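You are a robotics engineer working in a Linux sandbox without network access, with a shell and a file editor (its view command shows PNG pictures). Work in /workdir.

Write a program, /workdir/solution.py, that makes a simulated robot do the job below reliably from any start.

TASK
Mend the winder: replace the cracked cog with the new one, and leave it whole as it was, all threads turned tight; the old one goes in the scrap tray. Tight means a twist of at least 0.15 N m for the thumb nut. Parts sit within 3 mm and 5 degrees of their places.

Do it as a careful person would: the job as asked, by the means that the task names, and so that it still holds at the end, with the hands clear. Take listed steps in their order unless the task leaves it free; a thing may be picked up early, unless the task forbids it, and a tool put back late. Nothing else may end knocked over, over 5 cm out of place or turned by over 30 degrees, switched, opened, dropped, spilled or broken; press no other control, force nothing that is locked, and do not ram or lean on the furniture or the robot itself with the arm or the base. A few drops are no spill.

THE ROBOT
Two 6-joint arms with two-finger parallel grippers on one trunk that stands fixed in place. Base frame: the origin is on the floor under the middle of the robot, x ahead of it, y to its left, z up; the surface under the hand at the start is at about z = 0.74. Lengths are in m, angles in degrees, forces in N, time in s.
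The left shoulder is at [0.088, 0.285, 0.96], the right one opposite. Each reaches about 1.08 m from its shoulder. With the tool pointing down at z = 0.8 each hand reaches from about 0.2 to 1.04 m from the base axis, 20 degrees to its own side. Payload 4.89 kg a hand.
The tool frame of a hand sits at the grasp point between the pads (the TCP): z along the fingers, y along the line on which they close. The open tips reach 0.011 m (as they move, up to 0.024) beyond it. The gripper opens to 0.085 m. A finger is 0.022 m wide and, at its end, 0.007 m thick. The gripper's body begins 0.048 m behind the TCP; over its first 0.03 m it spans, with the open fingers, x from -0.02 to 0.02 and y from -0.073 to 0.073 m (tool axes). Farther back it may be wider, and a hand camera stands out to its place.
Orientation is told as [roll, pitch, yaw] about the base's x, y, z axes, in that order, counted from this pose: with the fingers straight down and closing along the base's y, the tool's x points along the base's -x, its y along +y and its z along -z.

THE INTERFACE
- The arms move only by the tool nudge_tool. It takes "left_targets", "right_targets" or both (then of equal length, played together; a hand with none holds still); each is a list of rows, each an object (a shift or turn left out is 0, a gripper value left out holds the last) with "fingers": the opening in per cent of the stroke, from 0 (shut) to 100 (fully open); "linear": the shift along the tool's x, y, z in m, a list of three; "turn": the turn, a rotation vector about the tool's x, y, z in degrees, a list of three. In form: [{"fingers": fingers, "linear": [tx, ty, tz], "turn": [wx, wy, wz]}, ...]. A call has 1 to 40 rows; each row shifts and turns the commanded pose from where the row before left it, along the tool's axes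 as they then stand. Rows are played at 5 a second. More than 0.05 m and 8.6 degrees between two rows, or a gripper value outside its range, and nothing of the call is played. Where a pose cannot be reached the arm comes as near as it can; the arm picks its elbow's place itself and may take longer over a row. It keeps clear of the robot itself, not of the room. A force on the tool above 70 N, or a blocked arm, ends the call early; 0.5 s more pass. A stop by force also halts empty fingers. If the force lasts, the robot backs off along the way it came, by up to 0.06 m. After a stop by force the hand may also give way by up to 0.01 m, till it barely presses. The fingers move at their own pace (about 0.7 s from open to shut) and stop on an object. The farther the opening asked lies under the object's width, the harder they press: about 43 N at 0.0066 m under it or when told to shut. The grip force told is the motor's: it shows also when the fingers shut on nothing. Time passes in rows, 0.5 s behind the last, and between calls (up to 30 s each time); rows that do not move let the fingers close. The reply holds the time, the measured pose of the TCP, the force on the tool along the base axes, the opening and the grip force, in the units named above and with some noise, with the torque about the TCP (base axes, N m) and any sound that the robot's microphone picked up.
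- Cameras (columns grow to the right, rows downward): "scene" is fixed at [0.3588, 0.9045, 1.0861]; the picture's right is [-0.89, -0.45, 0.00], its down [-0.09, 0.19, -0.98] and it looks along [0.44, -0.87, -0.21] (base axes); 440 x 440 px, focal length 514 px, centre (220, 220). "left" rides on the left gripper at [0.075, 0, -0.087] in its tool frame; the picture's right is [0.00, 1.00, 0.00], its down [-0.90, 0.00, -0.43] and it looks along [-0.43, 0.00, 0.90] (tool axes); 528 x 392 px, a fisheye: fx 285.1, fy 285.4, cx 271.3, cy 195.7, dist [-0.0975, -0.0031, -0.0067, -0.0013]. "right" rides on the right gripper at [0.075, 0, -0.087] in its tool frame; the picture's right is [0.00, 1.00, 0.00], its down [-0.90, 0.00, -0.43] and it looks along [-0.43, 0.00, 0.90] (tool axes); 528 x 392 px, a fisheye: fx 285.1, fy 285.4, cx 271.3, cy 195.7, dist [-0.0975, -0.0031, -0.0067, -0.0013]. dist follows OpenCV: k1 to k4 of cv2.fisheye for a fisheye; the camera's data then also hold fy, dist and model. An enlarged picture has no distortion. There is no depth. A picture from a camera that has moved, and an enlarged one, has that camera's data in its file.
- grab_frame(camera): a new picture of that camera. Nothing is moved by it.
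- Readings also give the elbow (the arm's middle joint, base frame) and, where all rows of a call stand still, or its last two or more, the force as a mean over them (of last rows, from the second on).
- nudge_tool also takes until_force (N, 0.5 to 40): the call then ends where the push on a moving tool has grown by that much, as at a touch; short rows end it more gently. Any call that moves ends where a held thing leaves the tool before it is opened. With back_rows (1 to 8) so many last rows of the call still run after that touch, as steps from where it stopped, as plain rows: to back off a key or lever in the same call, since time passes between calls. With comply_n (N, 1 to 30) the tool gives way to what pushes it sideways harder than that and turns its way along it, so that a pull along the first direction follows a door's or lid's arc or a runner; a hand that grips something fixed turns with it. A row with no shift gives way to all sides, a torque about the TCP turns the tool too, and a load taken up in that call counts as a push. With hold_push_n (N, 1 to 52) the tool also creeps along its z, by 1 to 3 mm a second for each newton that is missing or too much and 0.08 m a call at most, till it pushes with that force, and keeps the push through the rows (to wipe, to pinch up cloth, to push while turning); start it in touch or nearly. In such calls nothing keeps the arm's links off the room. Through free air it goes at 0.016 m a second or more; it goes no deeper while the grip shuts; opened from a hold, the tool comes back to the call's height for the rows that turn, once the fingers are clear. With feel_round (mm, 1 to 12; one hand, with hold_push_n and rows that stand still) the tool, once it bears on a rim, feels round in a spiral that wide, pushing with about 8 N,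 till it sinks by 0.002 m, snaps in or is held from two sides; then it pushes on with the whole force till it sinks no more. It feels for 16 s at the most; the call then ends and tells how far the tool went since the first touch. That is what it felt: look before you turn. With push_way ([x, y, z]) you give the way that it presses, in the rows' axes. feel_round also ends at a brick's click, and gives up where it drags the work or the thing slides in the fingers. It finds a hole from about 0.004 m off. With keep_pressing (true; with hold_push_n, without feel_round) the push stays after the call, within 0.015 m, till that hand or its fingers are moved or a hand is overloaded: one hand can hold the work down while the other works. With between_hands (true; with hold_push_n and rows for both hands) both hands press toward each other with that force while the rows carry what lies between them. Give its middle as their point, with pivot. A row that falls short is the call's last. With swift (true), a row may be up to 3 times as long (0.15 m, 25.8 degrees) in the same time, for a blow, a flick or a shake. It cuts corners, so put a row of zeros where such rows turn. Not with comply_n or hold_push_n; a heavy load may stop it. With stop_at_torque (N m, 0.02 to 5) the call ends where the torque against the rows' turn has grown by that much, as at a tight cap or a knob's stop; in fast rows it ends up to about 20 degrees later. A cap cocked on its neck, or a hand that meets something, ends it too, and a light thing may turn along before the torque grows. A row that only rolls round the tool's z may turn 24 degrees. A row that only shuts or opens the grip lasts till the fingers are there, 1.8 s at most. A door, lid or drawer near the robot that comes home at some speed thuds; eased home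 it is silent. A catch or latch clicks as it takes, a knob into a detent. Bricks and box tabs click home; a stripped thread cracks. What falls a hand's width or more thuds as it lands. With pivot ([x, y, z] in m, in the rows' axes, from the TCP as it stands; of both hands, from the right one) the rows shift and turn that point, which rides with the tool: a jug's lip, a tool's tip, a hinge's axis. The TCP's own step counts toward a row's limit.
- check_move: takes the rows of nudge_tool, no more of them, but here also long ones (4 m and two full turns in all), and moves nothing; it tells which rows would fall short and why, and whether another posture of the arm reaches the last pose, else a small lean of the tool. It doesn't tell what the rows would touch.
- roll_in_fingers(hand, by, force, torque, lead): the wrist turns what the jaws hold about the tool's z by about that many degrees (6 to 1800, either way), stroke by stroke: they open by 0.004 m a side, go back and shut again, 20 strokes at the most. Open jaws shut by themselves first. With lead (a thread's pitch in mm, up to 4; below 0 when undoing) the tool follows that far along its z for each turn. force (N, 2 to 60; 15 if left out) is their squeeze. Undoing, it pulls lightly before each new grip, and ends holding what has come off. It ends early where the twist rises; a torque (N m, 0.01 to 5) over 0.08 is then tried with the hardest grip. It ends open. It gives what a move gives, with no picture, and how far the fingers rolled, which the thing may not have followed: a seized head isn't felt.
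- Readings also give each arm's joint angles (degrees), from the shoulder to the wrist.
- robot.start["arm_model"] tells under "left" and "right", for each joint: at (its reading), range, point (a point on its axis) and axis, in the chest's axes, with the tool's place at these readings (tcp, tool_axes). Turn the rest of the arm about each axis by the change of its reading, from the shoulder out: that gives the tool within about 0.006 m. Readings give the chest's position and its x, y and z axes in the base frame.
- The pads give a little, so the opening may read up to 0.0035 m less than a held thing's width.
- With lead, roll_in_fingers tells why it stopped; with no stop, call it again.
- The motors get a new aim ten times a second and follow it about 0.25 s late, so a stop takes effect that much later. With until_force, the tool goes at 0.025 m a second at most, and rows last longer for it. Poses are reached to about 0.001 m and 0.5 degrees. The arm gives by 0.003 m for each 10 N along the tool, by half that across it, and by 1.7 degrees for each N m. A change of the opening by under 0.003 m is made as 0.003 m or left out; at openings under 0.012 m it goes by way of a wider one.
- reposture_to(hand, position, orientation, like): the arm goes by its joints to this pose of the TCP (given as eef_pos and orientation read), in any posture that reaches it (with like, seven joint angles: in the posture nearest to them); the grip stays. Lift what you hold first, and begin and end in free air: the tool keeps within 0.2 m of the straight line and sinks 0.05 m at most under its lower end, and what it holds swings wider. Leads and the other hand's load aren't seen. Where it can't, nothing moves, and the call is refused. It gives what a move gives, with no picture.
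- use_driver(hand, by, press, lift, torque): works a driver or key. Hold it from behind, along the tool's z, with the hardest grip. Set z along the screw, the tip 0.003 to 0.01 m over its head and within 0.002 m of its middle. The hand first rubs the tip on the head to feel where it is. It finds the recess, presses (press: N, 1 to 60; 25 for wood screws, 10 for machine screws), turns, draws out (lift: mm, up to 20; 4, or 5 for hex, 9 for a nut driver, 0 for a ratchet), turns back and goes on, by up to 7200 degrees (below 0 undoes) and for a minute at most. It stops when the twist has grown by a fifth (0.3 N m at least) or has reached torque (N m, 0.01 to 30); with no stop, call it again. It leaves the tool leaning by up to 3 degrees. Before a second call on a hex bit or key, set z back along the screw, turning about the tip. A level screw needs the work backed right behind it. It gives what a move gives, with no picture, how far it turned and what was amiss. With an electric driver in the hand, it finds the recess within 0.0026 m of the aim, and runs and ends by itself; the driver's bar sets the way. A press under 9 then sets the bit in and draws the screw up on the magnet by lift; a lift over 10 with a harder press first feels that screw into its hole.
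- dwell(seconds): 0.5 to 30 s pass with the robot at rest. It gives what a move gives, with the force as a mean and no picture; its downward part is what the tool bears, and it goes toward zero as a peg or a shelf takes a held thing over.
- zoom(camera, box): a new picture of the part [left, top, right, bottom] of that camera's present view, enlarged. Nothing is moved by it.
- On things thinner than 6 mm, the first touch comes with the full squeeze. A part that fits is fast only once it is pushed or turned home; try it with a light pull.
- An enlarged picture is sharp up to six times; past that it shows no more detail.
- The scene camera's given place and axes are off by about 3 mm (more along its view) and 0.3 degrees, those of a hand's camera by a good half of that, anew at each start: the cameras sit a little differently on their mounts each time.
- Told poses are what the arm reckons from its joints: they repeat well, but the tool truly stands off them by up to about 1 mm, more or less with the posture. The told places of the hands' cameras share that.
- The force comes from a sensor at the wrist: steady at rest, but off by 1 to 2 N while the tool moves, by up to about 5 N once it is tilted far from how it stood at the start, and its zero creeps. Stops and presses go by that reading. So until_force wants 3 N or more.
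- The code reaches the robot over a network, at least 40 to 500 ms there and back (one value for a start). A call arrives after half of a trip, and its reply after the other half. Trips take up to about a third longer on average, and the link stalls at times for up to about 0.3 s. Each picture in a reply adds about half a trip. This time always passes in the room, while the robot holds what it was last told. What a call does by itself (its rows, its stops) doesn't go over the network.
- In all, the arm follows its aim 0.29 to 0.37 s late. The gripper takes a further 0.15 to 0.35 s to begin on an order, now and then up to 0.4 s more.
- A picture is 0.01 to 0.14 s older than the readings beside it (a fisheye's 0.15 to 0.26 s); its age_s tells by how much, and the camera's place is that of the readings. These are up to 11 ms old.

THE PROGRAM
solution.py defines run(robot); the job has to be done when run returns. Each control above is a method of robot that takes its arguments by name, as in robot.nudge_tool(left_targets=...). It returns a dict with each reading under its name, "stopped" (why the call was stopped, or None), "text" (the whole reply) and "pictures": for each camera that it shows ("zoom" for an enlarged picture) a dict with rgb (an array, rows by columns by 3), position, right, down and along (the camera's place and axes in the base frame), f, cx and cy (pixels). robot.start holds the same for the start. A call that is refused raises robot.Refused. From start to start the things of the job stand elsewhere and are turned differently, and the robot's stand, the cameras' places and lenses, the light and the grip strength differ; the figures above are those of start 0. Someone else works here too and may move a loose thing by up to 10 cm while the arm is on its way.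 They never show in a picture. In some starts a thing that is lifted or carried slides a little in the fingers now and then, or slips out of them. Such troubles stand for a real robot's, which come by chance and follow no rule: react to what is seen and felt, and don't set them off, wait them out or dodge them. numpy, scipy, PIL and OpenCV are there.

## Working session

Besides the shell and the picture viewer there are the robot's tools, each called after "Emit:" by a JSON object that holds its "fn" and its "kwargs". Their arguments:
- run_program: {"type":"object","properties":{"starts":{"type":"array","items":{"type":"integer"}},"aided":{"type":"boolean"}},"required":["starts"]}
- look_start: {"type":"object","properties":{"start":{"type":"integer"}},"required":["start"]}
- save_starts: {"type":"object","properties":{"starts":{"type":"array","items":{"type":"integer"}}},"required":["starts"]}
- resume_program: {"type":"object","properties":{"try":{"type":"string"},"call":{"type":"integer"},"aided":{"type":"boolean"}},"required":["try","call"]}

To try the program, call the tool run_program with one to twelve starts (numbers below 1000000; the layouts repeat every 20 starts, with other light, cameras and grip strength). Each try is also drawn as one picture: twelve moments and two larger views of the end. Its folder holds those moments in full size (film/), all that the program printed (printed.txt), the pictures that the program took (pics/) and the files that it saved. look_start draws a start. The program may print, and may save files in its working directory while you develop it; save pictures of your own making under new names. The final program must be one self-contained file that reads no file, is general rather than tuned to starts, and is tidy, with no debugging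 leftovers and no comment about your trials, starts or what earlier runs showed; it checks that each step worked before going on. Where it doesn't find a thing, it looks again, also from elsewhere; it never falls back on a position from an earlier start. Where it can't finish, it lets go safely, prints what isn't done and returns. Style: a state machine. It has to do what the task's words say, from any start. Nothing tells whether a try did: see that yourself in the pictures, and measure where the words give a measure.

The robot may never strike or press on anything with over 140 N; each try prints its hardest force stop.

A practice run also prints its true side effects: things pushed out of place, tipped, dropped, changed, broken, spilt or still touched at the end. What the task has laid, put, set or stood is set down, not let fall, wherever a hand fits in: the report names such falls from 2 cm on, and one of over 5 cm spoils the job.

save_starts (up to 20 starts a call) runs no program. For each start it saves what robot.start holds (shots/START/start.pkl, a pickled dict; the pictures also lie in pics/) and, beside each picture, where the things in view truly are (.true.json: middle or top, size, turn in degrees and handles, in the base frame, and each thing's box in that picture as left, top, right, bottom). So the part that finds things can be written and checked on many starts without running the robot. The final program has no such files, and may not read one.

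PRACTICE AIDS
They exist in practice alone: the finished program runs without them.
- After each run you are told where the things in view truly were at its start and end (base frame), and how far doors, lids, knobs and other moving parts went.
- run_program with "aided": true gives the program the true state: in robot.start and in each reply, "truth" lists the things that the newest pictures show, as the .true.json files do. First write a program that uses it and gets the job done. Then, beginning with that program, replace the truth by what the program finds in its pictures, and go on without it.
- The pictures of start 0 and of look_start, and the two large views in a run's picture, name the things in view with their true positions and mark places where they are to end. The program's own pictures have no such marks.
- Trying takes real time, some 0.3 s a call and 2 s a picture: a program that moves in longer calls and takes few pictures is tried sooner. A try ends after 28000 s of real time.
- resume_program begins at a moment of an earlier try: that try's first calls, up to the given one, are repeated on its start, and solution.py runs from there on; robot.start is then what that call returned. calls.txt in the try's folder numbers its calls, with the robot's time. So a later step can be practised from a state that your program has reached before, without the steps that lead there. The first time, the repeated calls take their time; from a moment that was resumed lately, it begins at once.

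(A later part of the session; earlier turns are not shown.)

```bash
        place = bench.tray_place(arm, self.grasp)
        arm.travel(shifted(place, 0.034 * UP) @ inverse(arm.in_hand), bench.scene)
        view = arm.look()
        if not bench.measure([bench.tray], [view], 0.012):
            return self.deliver if bench.find([bench.tray], [view]) else self.put_down
        if not self.set_down(shifted(place, (bench.tray.T - place)[:3, 3] * [1, 1, 0])):
            return self.search
        return self.step_done if bench.in_tray(self.part) else self.locate

    # ------------------------------------------------------------ states: fitting a part

    def seated_tool(self):
        """The tool pose with which the held part is on its seat."""
        part, period = self.part, self.part.shape.period
        tool = self.bench.seat(part) @ inverse(self.arm.in_hand)
        turn = part.kind.yaw - lean_and_yaw(tool)[2]
        return turned(tool, (turn - (wrap(turn, period) if period else 0)) * UP, self.bench.seat(part)[:3, 3])

    def above_seat(self):
        """How far the held part is above its seat."""
        return (self.part.T - self.bench.seat(self.part))[2, 3]

    def fit_part(self):
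        """Hold the part over its seat, measure both and line them up."""
        self.count_try()
        arm, part, bench, kind = self.arm, self.part, self.bench, self.part.kind
        arm.travel(shifted(self.seated_tool(), (kind.rise + 14) * MM * UP) @ pose((-kind.peek * MM, 0, 0)), bench.scene)
        target = bench.seat(part)[:3, 3] + kind.rise * MM * UP
        views = [arm.look(), arm.look((target + part.position) / 2, min(part.shape.radius + 0.022, 0.09))]
        if not bench.measure(bench.winder, views):
            return self.fit_part if bench.find(bench.winder, views[:1]) else self.put_down
        if not bench.measure_grip(arm, self.grasp, views[1:]) or tilt_of(self.seated_tool()) < 165:
            return self.put_down
        arm.move([shifted(self.seated_tool(), (kind.rise + 9) * MM * UP)])
        arm.settle(shifted(self.seated_tool(), (kind.rise + 3) * MM * UP))
        return self.start_thread if kind is NUTS else self.insert

    def back_off(self):
        """Lift a part that would not go on; every other time it is then gripped anew."""
        self.arm.probe(shifted(self.arm.aim, ((self.part.kind.rise + 10) * MM - self.above_seat()) * UP), 12)
        return self.fit_part if self.tries % 2 == 0 else self.put_down

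    def insert(self):
        """Lower the part on its pin or hubs and push it home."""
        arm, part, kind = self.arm, self.part, self.part.kind
        arm.probe(shifted(self.seated_tool(), -MM * UP), 5)
        if self.above_seat() > 3.5 * MM:
            arm.play([{}] * 3, hold_push_n=12, feel_round=4)
            arm.aim = arm.tool
        for twist in (4, -8, 12, -16) if kind is NEW_COGS else ():
            if 3.5 * MM < self.above_seat() < 13 * MM:
                arm.move([turned(shifted(arm.aim, MM * UP), twist * UP, part.position)])
                arm.probe(arm.along(self.above_seat() + MM), 5)
        if self.above_seat() > 3.5 * MM:
            return self.back_off
        arm.probe(arm.along(0.025), kind.push, MM)
        if self.above_seat() > 1.8 * MM:
            return self.back_off
        self.draw_back()
        return self.check_seat

    def start_thread(self):
        """Set the nut on its stud and give it a first half turn under a light push."""
        arm, nut = self.arm, self.part
        arm.probe(shifted(self.seated_tool(), 3 * MM * UP), 3.5, MM)
        centre = nut.position
        path = [shifted(turned(arm.aim, -7.5 * k * UP, centre), -min(k / 3, 1 + k / 20) * MM * UP) for k in range(1, 25)]
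        arm.play(arm.rows(path, 0.01), stop_at_torque=0.2)
        return self.screw if arm.tug() else self.back_off

    def screw(self):
        """Run the nut down by half turns till it meets the cover."""
        arm, nut, seat = self.arm, self.part, self.bench.seat(self.part)[:3, 3]
        height = np.clip(self.above_seat(), 5.5 * MM, 7 * MM)
        arm.set_fingers(NUT_OPENING)
        arm.settle(hand_down(seat + (height + self.grasp.T[2, 3]) * UP, -90))
        for _ in range(18):
            arm.roll(90, 0, NUT_OPENING)
            sink = np.clip(height, 0, PITCH / 2)
            free = arm.roll(-90, sink, 0, 22.5 if height > 1.7 * MM else 6, stop_at_torque=0.15)
            if not arm.grips(NUT_PINCH):
                return self.recover
            height -= sink
            if not free and self.tighten():
                nut.T = hand_down(seat + height * UP) @ hand_down((0, 0, 0))
                if height > 2.5 * MM:
                    return self.unscrew
                self.draw_back()
                return self.check_seat
        raise Trouble(f"the {nut.name} does not get tight")

    def tighten(self):
        """Turn on in small steps; tells whether the twist came up to TIGHT."""
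        arm = self.arm
        arm.roll(30, 0, NUT_OPENING)
        arm.rest()
        idle = arm.moment[2]
        arm.set_fingers(0)
        for _ in range(30):
            arm.play(arm.rows([turned(arm.aim, -2 * UP, arm.aim[:3, 3])], 0.01) + [{}] * 4)
            if arm.moment[2] - idle > TIGHT:
                return True
        return False

    def check_seat(self):
        """See that the part that was let go sits in its place."""
        part, bench = self.part, self.bench
        views = [self.arm.look(), self.close_up(part)]
        if bench.measure(bench.winder, views):
            part.T = bench.seat(part)
            part.seated = bench.measure([part], views[1:], 3 * MM) and np.all(np.less(bench.misplaced(part), (2 * MM, 3.5)))
        return self.step_done if part.seated else self.search

    # ------------------------------------------------------------ states: the end

    def inspect(self):
        self.use(self.left)
        return self.finish

    def finish(self):
        self.park(self.arm)
        return None

    def give_up(self):
        """Set down what is held and take the hands away."""
        arm = self.arm
        if arm.held:
            arm.probe(shifted(arm.aim, -0.15 * UP), 4, 4 * MM)
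            self.draw_back()
        self.park(arm)


def run(robot):
    job = Job(robot)
    try:
        job.run()
    except (Trouble, robot.Refused) as trouble:
        print(f"Stopped, because {trouble}. Not done:", ", ".join(f"{task} the {name}" for task, name in job.steps))
        job.give_up()
E
cat > dev/src/z_dev.py <<'E'


# ================================================================ DEV HOOKS
import json, pickle, time, traceback, base64, zlib
np.set_printoptions(precision=2, suppress=True, linewidth=220)
_log = open("log.txt", "w")
def log(*a): print(*a, file=_log, flush=True)
DEV = dict(calls=0, t=0, pic=0, truth={}, job=None)
OPTS = {}
#OPTS#
class Proxy:
    def __init__(s, r): s._r = r; s.start = r.start; s.Refused = r.Refused
    def __getattr__(s, n):
        f = getattr(s._r, n)
        def g(**k):
            r = f(**k); DEV["calls"] += 1; DEV["t"] = r.get("t", DEV["t"])
            if r.get("truth"): DEV["truth"] = r["truth"]
            return r
        return g
def ptxt(T): return f"({T[0,3]*1e3:.1f},{T[1,3]*1e3:.1f},{T[2,3]*1e3:.1f}) yaw {yaw_of(T):.1f} tilt {tilt_of(T):.1f}"
def wrapm(cls, name, after):
    f = getattr(cls, name)
    def g(self, *a, **k):
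        t = time.process_time(); r = f(self, *a, **k); after(self, r, time.process_time() - t, *a, **k); return r
    g.__name__ = name; setattr(cls, name, g)
def _play(s, r, dt, rows, **o):
    ex = " | ".join(l for l in s.text.split("\n") if l.startswith(("heard", "the left", "the right")))
    if o or s.stopped or ex or OPTS.get("verbose") or len(rows) in (4, 5):
        e = (s.tool - s.aim)[:3, 3] * 1e3
        log(f"      play#{DEV['calls']} {len(rows)} {o or ''} tool {s.tool[:3,3]*1e3} yaw {lean_and_yaw(s.tool)[2]:.1f} e {e} F {s.force} M {s.moment} w {s.opening*1e3:.1f}", (s.stopped or "")[:18], (s.stopped or "")[30:60], ex[:90])
wrapm(Arm, "play", _play)
def _look(s, v, dt, point=None, size=None):
    DEV["pic"] += 1; v.tag = f"p{DEV['pic']:03d}"
    j = DEV["job"]
    d = {k: x for k, x in v.__dict__.items() if k in ("told", "T", "focal", "centre", "dist")}
    cv2.imwrite(v.tag + ".png", v.rgb[:, :, ::-1])
    pickle.dump(dict(view=d, tool=s.tool, w=float(s.opening), side=s.side, truth=DEV["truth"], state=DEV.get("state"), held=s.held and s.held.name, scene={b.name: (b.T, getattr(b, "seated", None)) for b in j.bench.scene}), open(v.tag + ".pkl", "wb"))
wrapm(Arm, "look", _look)
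_fit = fit
def fit(views, bodies, scene, freedom, *a, **k):
    T0 = bodies[0].T; r = _fit(views, bodies, scene, freedom, *a, **k); DEV.setdefault("shares", []).append(round(float(r), 2)); return r
def shares(): r = DEV.get("shares", []); DEV["shares"] = []; return r
def tags(vs): return ",".join(v.tag for v in vs)
wrapm(Bench, "measure", lambda s, r, dt, b, v, *a: log(f"    measure {b[0].name} {tags(v)} {r} {shares()} {ptxt(b[0].T)} {dt:.1f}s"))
wrapm(Bench, "find", lambda s, r, dt, b, v, *a: log(f"    find {b[0].name} {tags(v)} {r} {shares()} {ptxt(b[0].T)} {dt:.1f}s"))
wrapm(Bench, "refresh", lambda s, r, dt, v: log(f"    refresh {v.tag} {shares()} {dt:.1f}s"))
wrapm(Bench, "measure_grip", lambda s, r, dt, arm, g, v: log(f"    grip {tags(v)} {r} {shares()} off {ptxt(g.T @ arm.in_hand)} {dt:.1f}s"))
wrapm(Bench, "grasp", lambda s, r, dt, arm, p, u=False: log(f"    grasp {arm.side} {u}", r and (r.pinch.point, r.upright, lean_and_yaw(p.T @ r.T)), f"{dt:.1f}s"))
wrapm(Bench, "free_place", lambda s, r, dt, *a: log(f"    place", r is not None and ptxt(inverse(s.base.T) @ r), f"{dt:.1f}s"))
wrapm(Arm, "tug", lambda s, r, dt: log("    tug", r))
def snapshot(j):
    b = j.bench
    arms = {a.side: dict(aim=a.aim, mount=a.mount, held=a.held and a.held.name, in_hand=a.in_hand, grip_width=a.grip_width) for a in (j.left, j.right)}
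    return dict(arms=arms, arm=j.arm.side, steps=list(j.steps), task=j.task, part=j.part and j.part.name, tries=j.tries, calls=DEV["calls"],
                grasp=j.grasp and (j.part.kind.pinches.index(j.grasp.pinch) if j.grasp.pinch in j.part.kind.pinches else 0, j.grasp.T, j.grasp.upright), off=zlib.compress(b.off_table.tobytes()),
                scene=[(x.name, x.T, getattr(x, "seat", None), getattr(x, "seated", None)) for x in b.scene], start=DEV["start"])
def restore(j, d):
    b = j.bench; allb = {x.name: x for x in [b.base, b.gear, b.tray, b.leaflet, *b.parts.values()]}
    b.scene = []
    for n, T, seat, seated in d["scene"]:
        x = allb[n]; x.T = T; b.scene.append(x)
        if seat is not None: x.seat, x.seated = seat, seated
    b.off_table = np.frombuffer(zlib.decompress(d["off"]), bool).reshape(Terrain.SIZE)
    for a in (j.left, j.right):
        e = d["arms"][a.side]; a.aim, a.mount, a.in_hand, a.grip_width = e["aim"], e["mount"], e["in_hand"], e["grip_width"]; a.held = e["held"] and allb[e["held"]]; a.tool = a.aim
    j.arm = getattr(j, d["arm"]); j.steps, j.task, j.tries = d["steps"], d["task"], d["tries"]; j.part = d["part"] and allb[d["part"]]
    if d["grasp"]: j.grasp = Grasp(j.part.kind.pinches[d["grasp"][0]], *d["grasp"][1:])
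    DEV["calls"] = d["calls"]
def _jobrun(self):
    DEV["job"] = self; state = self.survey; snaps = {}
    if "resume" in OPTS:
        restore(self, OPTS["resume"]); state = getattr(self, OPTS["resume"]["state"]); self.arm.rest()
    while state:
        DEV["state"] = state.__name__
        log(f"[#{DEV['calls']} t{DEV['t']:.0f}] {state.__name__} {self.task} {self.part and self.part.name} {self.arm.side} tries {self.tries}")
        snaps[DEV["calls"]] = dict(snapshot(self), state=state.__name__); pickle.dump(snaps, open("snaps.pkl", "wb"))
        try:
            h = OPTS.get("hook") and OPTS["hook"](self, state.__name__)
            if h == "stop": return
            state = h or state()
        except Dropped as e:
            log("   DROPPED", e, ptxt(self.part.T)); state = self.recover
    log("FINISHED", f"t{DEV['t']:.0f}")
Job.run = _jobrun
_run = run
def run(robot):
    p = Proxy(robot)
    if "resume" in OPTS: p.start = OPTS["resume"]["start"]
    DEV["start"] = {k: x for k, x in p.start.items() if k not in ("pictures", "truth")}
    DEV["start"]["pictures"] = {c: dict(p.start["pictures"][c], rgb=np.zeros((392, 528, 0), np.uint8)) for c in ("left", "right")}
    try: _run(p)
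    except Exception:
        log(traceback.format_exc()); print(traceback.format_exc()[-600:])
E
cat > dev/build.py <<'E'
"""build.py [final] [opts=file.py] [resume=rundir:call]"""
import sys,glob,pickle,base64,zlib
args=dict(a.split('=') if '=' in a else (a,1) for a in sys.argv[1:])
src=''.join(open(f).read() for f in sorted(glob.glob('/workdir/dev/src/[a-y]_*.py')))
if 'final' not in args:
    o=''
    if 'resume' in args:
        d,c=args['resume'].split(':'); snap=pickle.load(open(f'/workdir/runs/{d}/snaps.pkl','rb'))[int(c)]
        o+='OPTS["resume"]=pickle.loads(zlib.decompress(base64.b64decode("%s")))\n'%base64.b64encode(zlib.compress(pickle.dumps(snap))).decode()
        print('resume state',snap['state'],snap['part'])
    if 'opts' in args: o+=open(args['opts']).read()
    src+=open('/workdir/dev/src/z_dev.py').read().replace('#OPTS#',o)
open('/workdir/solution.py','w').write(src); compile(src,'solution.py','exec'); print(len(src.split('\n')),'lines')
E
sed -i 's/def find_leaflet(leaflet, views, scene):/def find_leaflet(bodies, views, scene):/; s/template = Template(\[leaflet\], views, scene)/template = Template(bodies, views, scene)/' dev/src/d_search.py
sed -i 's/^@dataclass$/@dataclass(eq=False)/' dev/src/b_parts.py
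python3 dev/build.py; head -5 runs/017_start1/calls.txt
cat > /tmp/t8.py <<'E'
import sys,time; sys.path.insert(0,'dev')
from vis import *
exec(source('abcdefg')); S=globals()
np.set_printoptions(precision=2,suppress=True,linewidth=200)
class R: pass
for s in map(int,sys.argv[1:]):
    r=R(); r.start=pickle.load(open(f'shots/{s}/start.pkl','rb'))
    j=Job(r); b=j.bench; bs,tr=true_bodies(S,s)
    carry(b.winder,bs['base'].T); b.tray.T=bs['tray'].T; b.parts['new cog'].T=bs['new'].T
    t=tr['leaflet']; b.leaflet.T=upright([*t['centre'][:2],0.74],t['yaw']+90)@pose([-0.098,0,0])@LEAFLET_LEAN
    b.scene=b.winder+[b.tray,b.leaflet,b.parts['new cog']]
    V=[mkview(S,f'out/sv{s}/o{i}w') for i in range(4)]; b.map_table(V)
    out=f'{s} scan {[j.left.reaches(hand_down((*p,SCAN_Z),y),b.scene)*1 for p,y in SCAN]}'; t0=time.time()
    for j.task,n in STEPS:
        p=j.part=b.parts[n]
        g=None
        for arm in ([j.left] if p.seated else [j.left,j.right]):
            g=b.grasp(arm,p,True)
            if g: break
        if g is None: out+=f' {n}:NOGRASP'; continue
        if j.task=='fit':
            out+=f' {n[:7]}:{arm.side[0]}{lean_and_yaw(p.T@g.T)[2]:.0f}'; p.T=b.seat(p); p.seated=True; continue
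        arm.aim=arm.tool=p.T@g.T; arm.hold(p,inverse(g.T)); p.seated=False
        if j.task=='scrap':
            T=b.tray_place(arm,g); out+=f' tray:{T is not None},{j.taker().side}'; T=b.tray.T
        else:
            T=b.free_place(arm,g,apply(b.base.T,(0, 0.29, 0) if p.kind is COVERS else (-0.125, p.seat[1, 3], 0)),j.left)
            W=inverse(b.base.T)@T; out+=f' {n[:4]}({W[0,3]*1e3:.0f},{W[1,3]*1e3:.0f},{yaw_of(W):.0f})'
        p.T=T; arm.held=None
    print(out,f'{time.time()-t0:.0f}s',flush=True)
    if s==0: cv2.imwrite('/tmp/m.png',(b.off_table*100+np.clip((Terrain(b.scene,0).heights-.74)*2000,0,150)).astype(np.uint8)[::-1,::-1])
E
export OMP_NUM_THREADS=1; (python3 /tmp/t8.py $(seq 0 9) > /tmp/a.txt 2>&1 & python3 /tmp/t8.py $(seq 10 19) > /tmp/b.txt 2>&1; wait); cat /tmp/a.txt /tmp/b.txt
```

```text
1644 lines
1 2.6 s nudge_tool
2 3.6 s nudge_tool
3 5.9 s nudge_tool
4 6.2 s grab_frame
5 8.6 s nudge_tool
0 scan [1, 1, 1, 1, 1, 1, 1, 1] cran(-120,30,-0) core(-135,-60,-0) left(-150,120,-0) righ(-60,-195,-0) cove(0,285,-0) tray:True,left new cog:l-0 cover:l-90 right n:l90 left nu:l90 core:l-0 crank:l-90 2s
1 scan [1, 1, 1, 1, 1, 1, 1, 1] cran(-120,30,-0) core(-135,-60,-0) left(-150,120,-0) righ(-165,-135,-0) cove(0,285,-0) tray:True,left new cog:l0 cover:l-90 right n:l90 left nu:l90 core:l-0 crank:l-90 2s
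2 scan [1, 1, 1, 1, 1, 1, 1, 1] cran(-120,75,-0) core(-135,-60,-0) left(-150,165,-0) righ(-120,-135,-0) cove(0,285,-0) tray:True,left new cog:l-0 cover:l-90 right n:l90 left nu:l90 core:l-0 crank:l-90 1s
3 scan [1, 1, 1, 1, 1, 1, 1, 1] cran(-120,30,-0) core(-135,-60,-0) left(-120,135,-0) righ(-120,-135,-0) cove(0,285,-0) tray:False,right new cog:l0 cover:l-90 right n:l90 left nu:l90 core:l-0 crank:l-90 1s
4 scan [1, 1, 1, 1, 1, 1, 1, 1] cran(-120,30,-0) core(-135,-60,-0) left(-120,135,-0) righ(-120,-135,-0) cove(0,285,-0) tray:True,left new cog:l-0 cover:l-90 right n:l90 left nu:l90 core:l-0 crank:l-90 1s
5 scan [1, 1, 1, 1, 1, 1, 1, 1] cran(-120,30,-0) core(-135,-60,-0) left(-150,120,-0) righ(-120,-135,-0) cove(0,285,-0) tray:True,left new cog:l-0 cover:l-90 right n:l90 left nu:l90 core:l-0 crank:l-90 1s
6 scan [1, 1, 1, 1, 1, 1, 1, 1] cran(-120,30,-0) core(-135,-150,-0) left(-150,120,-0) righ(-120,-225,-0) cove(0,285,-0) tray:True,left new cog:l-0 cover:l-90 right n:l90 left nu:l90 core:l-0 crank:l-90 1s
7 scan [1, 1, 1, 1, 1, 1, 1, 1] cran(-120,30,-0) core(-135,-45,-0) left(-120,135,-0) righ(-120,-135,-0) cove(0,285,-0) tray:False,right new cog:l0 cover:l-90 right n:l90 left nu:l90 core:l-0 crank:l-90 1s
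8 scan [1, 1, 1, 1, 1, 1, 1, 1] cran(-120,30,-0) core(-165,-120,-0) left(-150,120,-0) righ(0,-195,-0) cove(0,285,-0) tray:True,left new cog:l0 cover:l-90 right n:l90 left nu:l90 core:l-0 crank:l-90 1s
9 scan [1, 1, 1, 1, 1, 1, 1, 1] cran(-120,30,-0) core(-135,-45,-0) left(-150,120,-0) righ(-120,-120,-0) cove(0,285,-0) tray:False,right new cog:r0 cover:l-90 right n:l90 left nu:l90 core:l-0 crank:l-90 2s
10 scan [1, 1, 1, 1, 1, 1, 1, 1] cran(-120,30,-0) core(-135,-45,-0) left(-120,135,-0) righ(-120,-135,-0) cove(0,285,-0) tray:True,left new cog:l-0 cover:l-90 right n:l90 left nu:l90 core:l-0 crank:l-90 1s
11 scan [1, 1, 1, 1, 1, 1, 1, 1] cran(-120,30,-0) core(-135,-60,-0) left(-120,135,-0) righ(-120,-135,-0) cove(0,285,-0) tray:False,right new cog:l0 cover:l-90 right n:l90 left nu:l90 core:l-0 crank:l-90 1s
12 scan [1, 1, 1, 1, 1, 1, 1, 1] cran(-120,30,-0) core(-135,-60,-0) left(-120,135,-0) righ(-120,-135,-0) cove(0,285,-0) tray:False,right new cog:l0 cover:l-90 right n:l90 left nu:l90 core:l-0 crank:l-90 1s
13 scan [1, 1, 1, 1, 1, 1, 1, 1] cran(-120,30,-0) core(-135,-45,-0) left(-150,120,-0) righ(-120,-120,-0) cove(0,285,-0) tray:True,left new cog:l-0 cover:l-90 right n:l90 left nu:l90 core:l-0 crank:l-90 1s
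14 scan [1, 1, 1, 1, 1, 1, 1, 1] cran(-120,30,-0) core(-135,-45,-0) left(-120,135,-0) righ(-120,-135,-0) cove(0,285,-0) tray:False,right new cog:l0 cover:l-90 right n:l90 left nu:l90 core:l-0 crank:l-90 1s
15 scan [1, 1, 1, 1, 1, 1, 1, 1] cran(-120,30,-0) core(-135,-45,-0) left(-120,135,-0) righ(-120,-135,-0) cove(0,285,-0) tray:False,right new cog:l-0 cover:l-90 right n:l90 left nu:l90 core:l-0 crank:l-90 2s
16 scan [1, 1, 1, 1, 1, 1, 1, 1] cran(-120,30,-0) core(-135,-45,-0) left(-150,120,-0) righ(-150,-240,-0) cove(0,285,-0) tray:True,left new cog:l0 cover:l-90 right n:l90 left nu:l90 core:l-0 crank:l-90 2s
17 scan [1, 1, 1, 1, 1, 1, 1, 1] cran(-120,30,-0) core(-135,-45,-0) left(-120,135,-0) righ(-120,-135,-0) cove(0,285,-0) tray:True,left new cog:l0 cover:l-90 right n:l90 left nu:l90 core:l-0 crank:l-90 1s
18 scan [1, 1, 1, 1, 1, 1, 1, 1] cran(-120,30,-0) core(-135,-60,-0) left(-150,120,-0) righ(-120,-135,-0) cove(0,285,-0) tray:True,left new cog:l-0 cover:l-90 right n:l90 left nu:l90 core:l-0 crank:l-90 2s
19 scan [1, 1, 1, 1, 1, 1, 1, 1] cran(-120,30,-0) core(-135,-45,-0) left(-150,120,-0) righ(-180,-180,-0) cove(0,285,-0) tray:True,left new cog:l-0 cover:l-90 right n:l90 left nu:l90 core:l-0 crank:l-90 1s
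```

Emit:
{"fn": "run_program", "kwargs": {"starts": [1,3,9,13], "aided": true}}

```text
start 1: the program ran to its end; ended at 452 s after 205 calls; force stops 0; side effects: none; picture: runs/019_start1/film.png
truly, at the start (base frame, m): large gear middle [0.65, 0.19, 0.785], turned -90.0 degrees; cog middle [0.541, -0.012, 0.761], turned -110.0 degrees; gear cover middle [0.65, 0.16, 0.78], turned -90.0 degrees; yarn core middle [0.65, 0.112, 0.841], turned -90.0 degrees; thumb nut middle [0.65, 0.267, 0.79], turned -90.0 degrees; thumb nut middle [0.65, 0.054, 0.79], turned -90.0 degrees; crank middle [0.65, 0.207, 0.819], turned -90.0 degrees; scrap top [0.675, -0.082, 0.744], turned 101.0 degrees; scrap tray middle [0.675, -0.082, 0.752], turned 101.0 degrees; leaflet middle [0.864, 0.023, 0.873], turned -90.0 degrees
truly, at the end (base frame, m): large gear middle [0.649, 0.19, 0.785], turned -90.0 degrees; cog middle [0.492, -0.048, 0.761], turned -113.0 degrees; gear cover middle [0.649, 0.446, 0.744], turned -90.0 degrees; yarn core middle [0.515, 0.099, 0.787], turned -90.0 degrees; thumb nut middle [0.501, 0.28, 0.745], turned 90.0 degrees; thumb nut middle [0.471, 0.026, 0.745], turned 90.0 degrees; crank middle [0.53, 0.207, 0.764], turned -89.0 degrees; cracked cog middle [0.673, -0.083, 0.765], turned -91.0 degrees; scrap top [0.675, -0.082, 0.744], turned 101.0 degrees
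Stopped, because the new cog was not found. Not done: fit the new cog, fit the cover, fit the right nut, fit the left nut, fit the core, fit the crank

start 3: the program ran to its end; ended at 897 s after 456 calls; force stops 0; side effects: none; picture: runs/019_start3/film.png
truly, at the start (base frame, m): large gear middle [0.75, 0.29, 0.785], turned -90.0 degrees; cog middle [0.751, 0.011, 0.761], turned 106.0 degrees; gear cover middle [0.75, 0.26, 0.78], turned -90.0 degrees; yarn core middle [0.75, 0.212, 0.841], turned -90.0 degrees; thumb nut middle [0.75, 0.367, 0.79], turned -90.0 degrees; thumb nut middle [0.75, 0.154, 0.79], turned -90.0 degrees; crank middle [0.75, 0.307, 0.819], turned -90.0 degrees; scrap top [0.86, -0.079, 0.744], turned -73.0 degrees; scrap tray middle [0.86, -0.079, 0.752], turned -73.0 degrees
truly, at the end (base frame, m): large gear middle [0.748, 0.29, 0.785], turned -90.0 degrees; gear cover middle [0.748, 0.261, 0.78], turned -90.0 degrees; yarn core middle [0.748, 0.212, 0.841], turned -90.0 degrees; thumb nut middle [0.749, 0.367, 0.79], turned 64.0 degrees; thumb nut middle [0.747, 0.154, 0.79], turned 35.0 degrees; crank middle [0.749, 0.307, 0.819], turned -91.0 degrees; cracked cog middle [0.859, -0.08, 0.765], turned -92.0 degrees; scrap top [0.86, -0.079, 0.744], turned -73.0 degrees

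start 9: the program ran to its end; ended at 986 s after 493 calls; force stops 0; side effects: none; picture: runs/019_start9/film.png
truly, at the start (base frame, m): large gear middle [0.8, 0.14, 0.785], turned -90.0 degrees; cog middle [0.813, -0.104, 0.761], turned 122.0 degrees; gear cover middle [0.8, 0.11, 0.78], turned -90.0 degrees; yarn core middle [0.8, 0.062, 0.841], turned -90.0 degrees; thumb nut middle [0.8, 0.217, 0.79], turned -90.0 degrees; thumb nut middle [0.8, 0.004, 0.79], turned -90.0 degrees; crank middle [0.8, 0.157, 0.819], turned -90.0 degrees; scrap top [0.752, -0.245, 0.744], turned -92.0 degrees; scrap tray middle [0.752, -0.245, 0.752], turned -92.0 degrees; winder base middle [0.803, 0.093, 0.811], turned -90.0 degrees
truly, at the end (base frame, m): large gear middle [0.799, 0.14, 0.785], turned -90.0 degrees; gear cover middle [0.799, 0.111, 0.78], turned -90.0 degrees; yarn core middle [0.799, 0.061, 0.841], turned -90.0 degrees; thumb nut middle [0.799, 0.217, 0.79], turned 65.0 degrees; thumb nut middle [0.799, 0.004, 0.79], turned -119.0 degrees; crank middle [0.8, 0.157, 0.819], turned -91.0 degrees; cracked cog middle [0.75, -0.246, 0.765], turned -90.0 degrees; scrap top [0.752, -0.245, 0.744], turned -92.0 degrees

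start 13: the program ran to its end; ended at 900 s after 446 calls; force stops 0; side effects: none; picture: runs/019_start13/film.png
truly, at the start (base frame, m): large gear middle [0.65, 0.14, 0.785], turned -90.0 degrees; cog middle [0.678, -0.156, 0.761], turned 171.0 degrees; gear cover middle [0.65, 0.11, 0.78], turned -90.0 degrees; yarn core middle [0.65, 0.062, 0.841], turned -90.0 degrees; thumb nut middle [0.65, 0.217, 0.79], turned -90.0 degrees; thumb nut middle [0.65, 0.004, 0.79], turned -90.0 degrees; crank middle [0.65, 0.157, 0.819], turned -90.0 degrees; cracked cog middle [0.65, 0.062, 0.785], turned -90.0 degrees; scrap top [0.554, -0.209, 0.744], turned -41.0 degrees; scrap tray middle [0.554, -0.209, 0.752], turned -41.0 degrees; winder base middle [0.653, 0.093, 0.811], turned -90.0 degrees; leaflet middle [0.89, 0.109, 0.873], turned -76.0 degrees
truly, at the end (base frame, m): large gear middle [0.648, 0.14, 0.785], turned -90.0 degrees; cog middle [0.648, 0.061, 0.785], turned 165.0 degrees; gear cover middle [0.648, 0.11, 0.78], turned -90.0 degrees; yarn core middle [0.648, 0.061, 0.841], turned -90.0 degrees; thumb nut middle [0.649, 0.216, 0.79], turned 58.0 degrees; thumb nut middle [0.648, 0.003, 0.79], turned -24.0 degrees; crank middle [0.648, 0.157, 0.819], turned -90.0 degrees; cracked cog middle [0.552, -0.208, 0.765], turned -90.0 degrees; scrap top [0.554, -0.209, 0.744], turned -41.0 degrees
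```

```bash
cd /workdir; ls runs | tail -8; wc -l dev/src/*; cat dev/src/g_job.py
```

```text
018_start16
018_start17
018_start18
018_start19
019_start1
019_start13
019_start3
019_start9
  285 dev/src/a_geometry.py
  104 dev/src/b_parts.py
  260 dev/src/c_vision.py
  121 dev/src/d_search.py
  193 dev/src/e_arm.py
  189 dev/src/f_bench.py
  398 dev/src/g_job.py
   93 dev/src/z_dev.py
 1643 total
# ---------------------------------------------------------------- the job

STEPS = [("take off", "crank"), ("take off", "core"), ("take off", "left nut"), ("take off", "right nut"),
         ("take off", "cover"), ("scrap", "old cog"), ("fit", "new cog"), ("fit", "cover"),
         ("fit", "right nut"), ("fit", "left nut"), ("fit", "core"), ("fit", "crank")]
SCAN = [((0.62, 0.2), 0), ((0.62, -0.05), 0), ((0.76, -0.05), 0), ((0.76, 0.25), 0),
        ((0.55, -0.2), 0), ((0.55, 0.45), 0), ((0.65, -0.1), -60), ((0.7, 0.3), 60)]  # places and yaws to look from
SCAN_Z, MOST_TRIES = 1.05, 14
PITCH, TIGHT = 1 * MM, 0.24  # the nuts' thread, and the twist (N m) that they are given
NUT_PINCH = NUTS.pinches[0]
NUT_OPENING = (NUT_PINCH.width + 12) * MM


class Job:
    """The state machine.  Each state is a method that returns the next one."""

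    def __init__(self, robot):
        self.left, self.right = Arm(robot, "left"), Arm(robot, "right")
        self.arm = self.right
        self.bench = Bench()
        self.steps = list(STEPS)
        self.task = self.part = self.grasp = None
        self.tries = self.inspections = 0

    def run(self):
        state = self.survey
        while state:
            try:
                state = state()
            except Dropped:
                state = self.recover

    # ------------------------------------------------------------ moves that several states make

    def count_try(self):
        self.tries += 1
        if self.tries > MOST_TRIES:
            raise Trouble(f"the tries to {self.task} the {self.part.name} did not work")

    def park(self, arm):
        home = hand_down((0.42, 0.52 if arm is self.left else -0.52, 1.08))
        arm.move([shifted(arm.aim, max(SCAN_Z - arm.aim[2, 3], 0) * UP)], 0.04)
        arm.travel(home, self.bench.scene, 0.085)

    def use(self, arm):
        if arm is not self.arm:
            self.park(self.arm)
            self.arm = arm

    def overlook(self, point, yaw=0.0, height=0.22):
        """Bring the working hand over a point, or as near to that as it gets, and take a wide picture."""
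        arm, shoulder = self.arm, self.arm.chain.points[0]
        for back in np.arange(0, 0.4, 0.03):
            place = point + back * unit((shoulder - point) * [1, 1, 0])
            goal = hand_down((*place[:2], TABLE_Z + height), yaw)
            if arm.reaches(goal, self.bench.scene) and arm.reaches(shifted(goal, 0.08 * UP), []):
                break
        arm.travel(goal, self.bench.scene, land=False)
        return arm.look()

    def close_up(self, part):
        return self.arm.look(part.middle, min(part.shape.radius + 0.018, 0.1))

    def draw_back(self):
        """Open the fingers and take them off the part, along their axis."""
        self.arm.set_fingers(self.grasp.opening)
        self.arm.move([self.arm.along(-self.standoff())])

    def standoff(self):
        """How far back from the grasp the finger tips are well clear of the part."""
        return 0.04 - apply(inverse(self.grasp.T), self.part.shape.points)[:, 2].min()

    # ------------------------------------------------------------ states: finding things

    def survey(self):
        """Find the things of the job and calibrate the left hand's camera on the winder."""
        bench, arm, views = self.bench, self.left, []
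        self.use(arm)
        arm.move([shifted(arm.aim, max(SCAN_Z - arm.aim[2, 3], 0) * UP)])
        wanted = [bench.winder, [bench.leaflet], [bench.tray], [bench.parts["new cog"]]]
        for place, yaw in SCAN:
            arm.travel(hand_down((*place, SCAN_Z), yaw), bench.scene, land=False)
            views.append(arm.look())
            if len(views) >= 4:
                wanted = [bodies for bodies in wanted if not bench.find(bodies, views[-4:])]
                if not wanted:
                    break
        missing = [bodies[0].name for bodies in wanted if bodies[0] is not bench.leaflet]
        if missing:
            raise Trouble(f"the {missing[0]} was not found")
        bench.map_table(views)
        return self.calibrate

    def calibrate(self):
        bench, arm = self.bench, self.left
        for _ in range(3):
            bench.refresh(self.overlook(bench.base.position))
            pairs = []
            for place, yaw, target, size in (((0, -0.04), -90, 0.03, 0.07), ((0.02, 0), 0, 0, 0.125), ((0, 0.11), 90, 0.06, 0.07)):
                arm.travel(bench.base.T @ hand_down((*place, 0.195), yaw), bench.scene, land=False)
                pairs.append([arm.look(), arm.look(apply(bench.base.T, (0, target, 0.045)), size)])
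            if calibrate(pairs, bench.winder) > 0.55:
                arm.mount = inverse(pairs[0][0].told) @ pairs[0][0].T
                return self.next_step
        raise Trouble("the winder could not be measured")

    def next_step(self):
        if not self.steps:
            return self.inspect
        self.task, name = self.steps[0]
        self.part, self.tries = self.bench.parts[name], 0
        return self.locate

    def step_done(self):
        self.steps.pop(0)
        return self.next_step

    def taker(self):
        """The arm that is to bring the part to its goal."""
        over_tray = hand_down(self.bench.tray.position + 0.15 * UP)
        return self.right if self.task == "scrap" and not self.left.reaches(over_tray, []) else self.left

    def choose_grasp(self):
        bench, part = self.bench, self.part
        arms = [self.left] if part.seated else sorted((self.left, self.right), key=lambda arm: arm is not self.taker())
        for upright_only, arm in product((True, False), arms):
            self.grasp = bench.grasp(arm, part, upright_only)
            if self.grasp:
                self.use(arm)
                return True
        return False

    def locate(self):
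        """Look at the part from high up, then from just above it."""
        self.count_try()
        bench, part = self.bench, self.part
        if not self.choose_grasp():
            return self.search
        arm, believed = self.arm, part.position
        bench.refresh(self.overlook(part.middle, lean_and_yaw(part.T @ self.grasp.T)[2]))
        if norm(part.position - believed) > 5 * MM:
            return self.locate
        arm.travel(part.T @ self.grasp.T @ pose(-self.standoff() * UP), bench.scene, self.grasp.opening)
        tool, views = part.T @ self.grasp.T, [self.close_up(part)]
        if part.seated and not bench.measure(bench.winder, [arm.look()] + views):
            return self.search
        if not bench.measure([part], views, (2 if part.seated else 6) * MM):
            return self.search
        if part.seated and part.kind in (CRANKS, OLD_COGS):
            turn = pose(turn=yaw_of(inverse(bench.seat(part)) @ part.T) * UP)
            twin = bench.parts["new cog"] if part.kind is OLD_COGS else part
            twin.seat = part.seat = part.seat @ turn
        if not self.grasp.pinch.along_x:
            shift = apply(part.T, np.array(self.grasp.pinch.point) * MM) - apply(tool @ inverse(self.grasp.T), np.array(self.grasp.pinch.point) * MM)
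            self.grasp.T = inverse(part.T) @ shifted(tool, shift)
        return self.take

    def search(self):
        """Look for a part that is not where it was thought to be."""
        self.count_try()
        bench, part = self.bench, self.part
        views = [self.overlook(part.middle, yaw, 0.26) for yaw in (-60, 60)]
        bench.refresh(views[-1])
        part.seated = False
        if bench.find([part], views):
            return self.locate
        raise Trouble(f"the {part.name} was not found")

    def recover(self):
        """The part has slipped out of the fingers."""
        self.part.seated = False
        self.arm.set_fingers(self.grasp.opening)
        self.arm.move([self.arm.along(-0.06)])
        return self.search

    # ------------------------------------------------------------ states: taking a part

    def take(self):
        """Reach down and shut the fingers on the part."""
        arm, part, pinch = self.arm, self.part, self.grasp.pinch
        tool = part.T @ self.grasp.T
        arm.settle(tool @ pose(-(self.standoff() - 8 * MM) * UP))
        if not arm.probe(tool, 6, 5 * MM) and norm(arm.tool[:3, 3] - tool[:3, 3]) > 2 * MM:
            arm.move([arm.along(-0.05)])
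            return self.search
        arm.settle(tool)
        arm.set_fingers(0)
        if not arm.grips(pinch):
            self.draw_back()
            return self.search
        if part.seated and part.kind is NUTS:
            return self.unscrew
        return self.lift

    def unscrew(self):
        """Undo a nut by half turns till a light pull takes it off."""
        arm, nut = self.arm, self.part
        for stroke in range(24):
            arm.roll(90, -PITCH * (90 - yaw_of(arm.aim)) / 360, 0)
            if not arm.grips(NUT_PINCH):
                return self.recover
            if (stroke >= 10 or not nut.seated) and not arm.tug():
                nut.T = arm.tool @ inverse(self.grasp.T)
                return self.lift
            arm.roll(-90, 0, NUT_OPENING)
        raise Trouble(f"the {nut.name} does not come off")

    def lift(self):
        """Draw the part off whatever it sits on and decide where it goes."""
        arm, part, bench = self.arm, self.part, self.bench
        in_hand = inverse(self.grasp.T)
        point = np.array(self.grasp.pinch.point) * MM
        off = apply(inverse(arm.tool) @ part.T, point) - apply(in_hand, point)
        arm.hold(part, shifted(in_hand, off * [1, 0, 1]))
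        height = (bench.seat(part) - part.T)[2, 3] + (part.kind.rise + 8) * MM if part.seated else 0.012
        part.seated = False
        if not arm.probe(shifted(arm.aim, height * UP), 18 if part.kind is CRANKS else 8, 3 * MM):
            self.draw_back()
            return self.search
        return self.deliver

    def deliver(self):
        if self.task == "fit" and self.arm is self.left and self.grasp.upright:
            return self.fit_part
        if self.task == "scrap" and self.bench.tray_place(self.arm, self.grasp) is not None:
            return self.scrap
        return self.put_down

    # ------------------------------------------------------------ states: setting a part down

    def set_down(self, T):
        """From just above, stand the held part at this pose and let go; tells whether it is seen there."""
        arm, part = self.arm, self.part
        self.bench.measure_grip(arm, self.grasp, [self.close_up(part)])
        tool = T @ inverse(arm.in_hand)
        arm.move([shifted(tool, 8 * MM * UP)])
        arm.probe(shifted(tool, -8 * MM * UP), 3.5)
        part.T = upright((*part.position[:2], T[2, 3]), yaw_of(part.T))
        self.draw_back()
        return self.bench.measure([part], [self.close_up(part)])

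    def put_down(self):
        """Stand the part on a free spot of the table: for later, for the other hand or for a better grip."""
        arm, part, bench = self.arm, self.part, self.bench
        wish = part.position
        if self.task == "take off":
            wish = apply(bench.base.T, (0, 0.29, 0) if part.kind is COVERS else (-0.125, part.seat[1, 3], 0))
        place = bench.free_place(arm, self.grasp, wish, self.taker())
        if place is None:
            raise Trouble(f"there is no free place for the {part.name}")
        arm.travel(shifted(place, 0.014 * UP) @ inverse(arm.in_hand), bench.scene)
        if not self.set_down(place):
            return self.search
        return self.step_done if self.task == "take off" else self.locate

    def scrap(self):
        """Stand the old cog in the tray."""
        self.count_try()
        arm, bench = self.arm, self.bench
        place = bench.tray_place(arm, self.grasp)
        arm.travel(shifted(place, 0.034 * UP) @ inverse(arm.in_hand), bench.scene)
        view = arm.look()
        if not bench.measure([bench.tray], [view], 0.012):
            return self.deliver if bench.find([bench.tray], [view]) else self.put_down
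        if not self.set_down(shifted(place, (bench.tray.T - place)[:3, 3] * [1, 1, 0])):
            return self.search
        return self.step_done if bench.in_tray(self.part) else self.locate

    # ------------------------------------------------------------ states: fitting a part

    def seated_tool(self):
        """The tool pose with which the held part is on its seat."""
        part, period = self.part, self.part.shape.period
        tool = self.bench.seat(part) @ inverse(self.arm.in_hand)
        turn = part.kind.yaw - lean_and_yaw(tool)[2]
        return turned(tool, (turn - (wrap(turn, period) if period else 0)) * UP, self.bench.seat(part)[:3, 3])

    def above_seat(self):
        """How far the held part is above its seat."""
        return (self.part.T - self.bench.seat(self.part))[2, 3]

    def fit_part(self):
        """Hold the part over its seat, measure both and line them up."""
        self.count_try()
        arm, part, bench, kind = self.arm, self.part, self.bench, self.part.kind
        arm.travel(shifted(self.seated_tool(), (kind.rise + 14) * MM * UP) @ pose((-kind.peek * MM, 0, 0)), bench.scene)
        target = bench.seat(part)[:3, 3] + kind.rise * MM * UP
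        views = [arm.look(), arm.look((target + part.position) / 2, min(part.shape.radius + 0.022, 0.09))]
        if not bench.measure(bench.winder, views):
            return self.fit_part if bench.find(bench.winder, views[:1]) else self.put_down
        if not bench.measure_grip(arm, self.grasp, views[1:]) or tilt_of(self.seated_tool()) < 165:
            return self.put_down
        arm.move([shifted(self.seated_tool(), (kind.rise + 9) * MM * UP)])
        arm.settle(shifted(self.seated_tool(), (kind.rise + 3) * MM * UP))
        return self.start_thread if kind is NUTS else self.insert

    def back_off(self):
        """Lift a part that would not go on; every other time it is then gripped anew."""
        self.arm.probe(shifted(self.arm.aim, ((self.part.kind.rise + 10) * MM - self.above_seat()) * UP), 12)
        return self.fit_part if self.tries % 2 == 0 else self.put_down

    def insert(self):
        """Lower the part on its pin or hubs and push it home."""
        arm, part, kind = self.arm, self.part, self.part.kind
        arm.probe(shifted(self.seated_tool(), -MM * UP), 5)
        if self.above_seat() > 3.5 * MM:
            arm.play([{}] * 3, hold_push_n=12, feel_round=4)
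            arm.aim = arm.tool
        for twist in (4, -8, 12, -16) if kind is NEW_COGS else ():
            if 3.5 * MM < self.above_seat() < 13 * MM:
                arm.move([turned(shifted(arm.aim, MM * UP), twist * UP, part.position)])
                arm.probe(arm.along(self.above_seat() + MM), 5)
        if self.above_seat() > 3.5 * MM:
            return self.back_off
        arm.probe(arm.along(0.025), kind.push, MM)
        if self.above_seat() > 1.8 * MM:
            return self.back_off
        self.draw_back()
        return self.check_seat

    def start_thread(self):
        """Set the nut on its stud and give it a first half turn under a light push."""
        arm, nut = self.arm, self.part
        arm.probe(shifted(self.seated_tool(), 3 * MM * UP), 3.5, MM)
        centre = nut.position
        path = [shifted(turned(arm.aim, -7.5 * k * UP, centre), -min(k / 3, 1 + k / 20) * MM * UP) for k in range(1, 25)]
        arm.play(arm.rows(path, 0.01), stop_at_torque=0.2)
        return self.screw if arm.tug() else self.back_off

    def screw(self):
        """Run the nut down by half turns till it meets the cover."""
        arm, nut, seat = self.arm, self.part, self.bench.seat(self.part)[:3, 3]
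        height = np.clip(self.above_seat(), 5.5 * MM, 7 * MM)
        arm.set_fingers(NUT_OPENING)
        arm.settle(hand_down(seat + (height + self.grasp.T[2, 3]) * UP, -90))
        for _ in range(18):
            arm.roll(90, 0, NUT_OPENING)
            sink = np.clip(height, 0, PITCH / 2)
            free = arm.roll(-90, sink, 0, 22.5 if height > 1.7 * MM else 6, stop_at_torque=0.15)
            if not arm.grips(NUT_PINCH):
                return self.recover
            height -= sink
            if not free and self.tighten():
                nut.T = hand_down(seat + height * UP) @ hand_down((0, 0, 0))
                if height > 2.5 * MM:
                    return self.unscrew
                self.draw_back()
                return self.check_seat
        raise Trouble(f"the {nut.name} does not get tight")

    def tighten(self):
        """Turn on in small steps; tells whether the twist came up to TIGHT."""
        arm = self.arm
        arm.roll(30, 0, NUT_OPENING)
        arm.rest()
        idle = arm.moment[2]
        arm.set_fingers(0)
        for _ in range(30):
            arm.play(arm.rows([turned(arm.aim, -2 * UP, arm.aim[:3, 3])], 0.01) + [{}] * 4)
            if arm.moment[2] - idle > TIGHT:
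                return True
        return False

    def check_seat(self):
        """See that the part that was let go sits in its place."""
        part, bench = self.part, self.bench
        views = [self.arm.look(), self.close_up(part)]
        if bench.measure(bench.winder, views):
            part.T = bench.seat(part)
            part.seated = bench.measure([part], views[1:], 3 * MM) and np.all(np.less(bench.misplaced(part), (2 * MM, 3.5)))
        return self.step_done if part.seated else self.search

    # ------------------------------------------------------------ states: the end

    def inspect(self):
        self.use(self.left)
        return self.finish

    def finish(self):
        self.park(self.arm)
        return None

    def give_up(self):
        """Set down what is held and take the hands away."""
        arm = self.arm
        if arm.held:
            arm.probe(shifted(arm.aim, -0.15 * UP), 4, 4 * MM)
            self.draw_back()
        self.park(arm)


def run(robot):
    job = Job(robot)
    try:
        job.run()
    except (Trouble, robot.Refused) as trouble:
        print(f"Stopped, because {trouble}. Not done:", ", ".join(f"{task} the {name}" for task, name in job.steps))
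        job.give_up()
```

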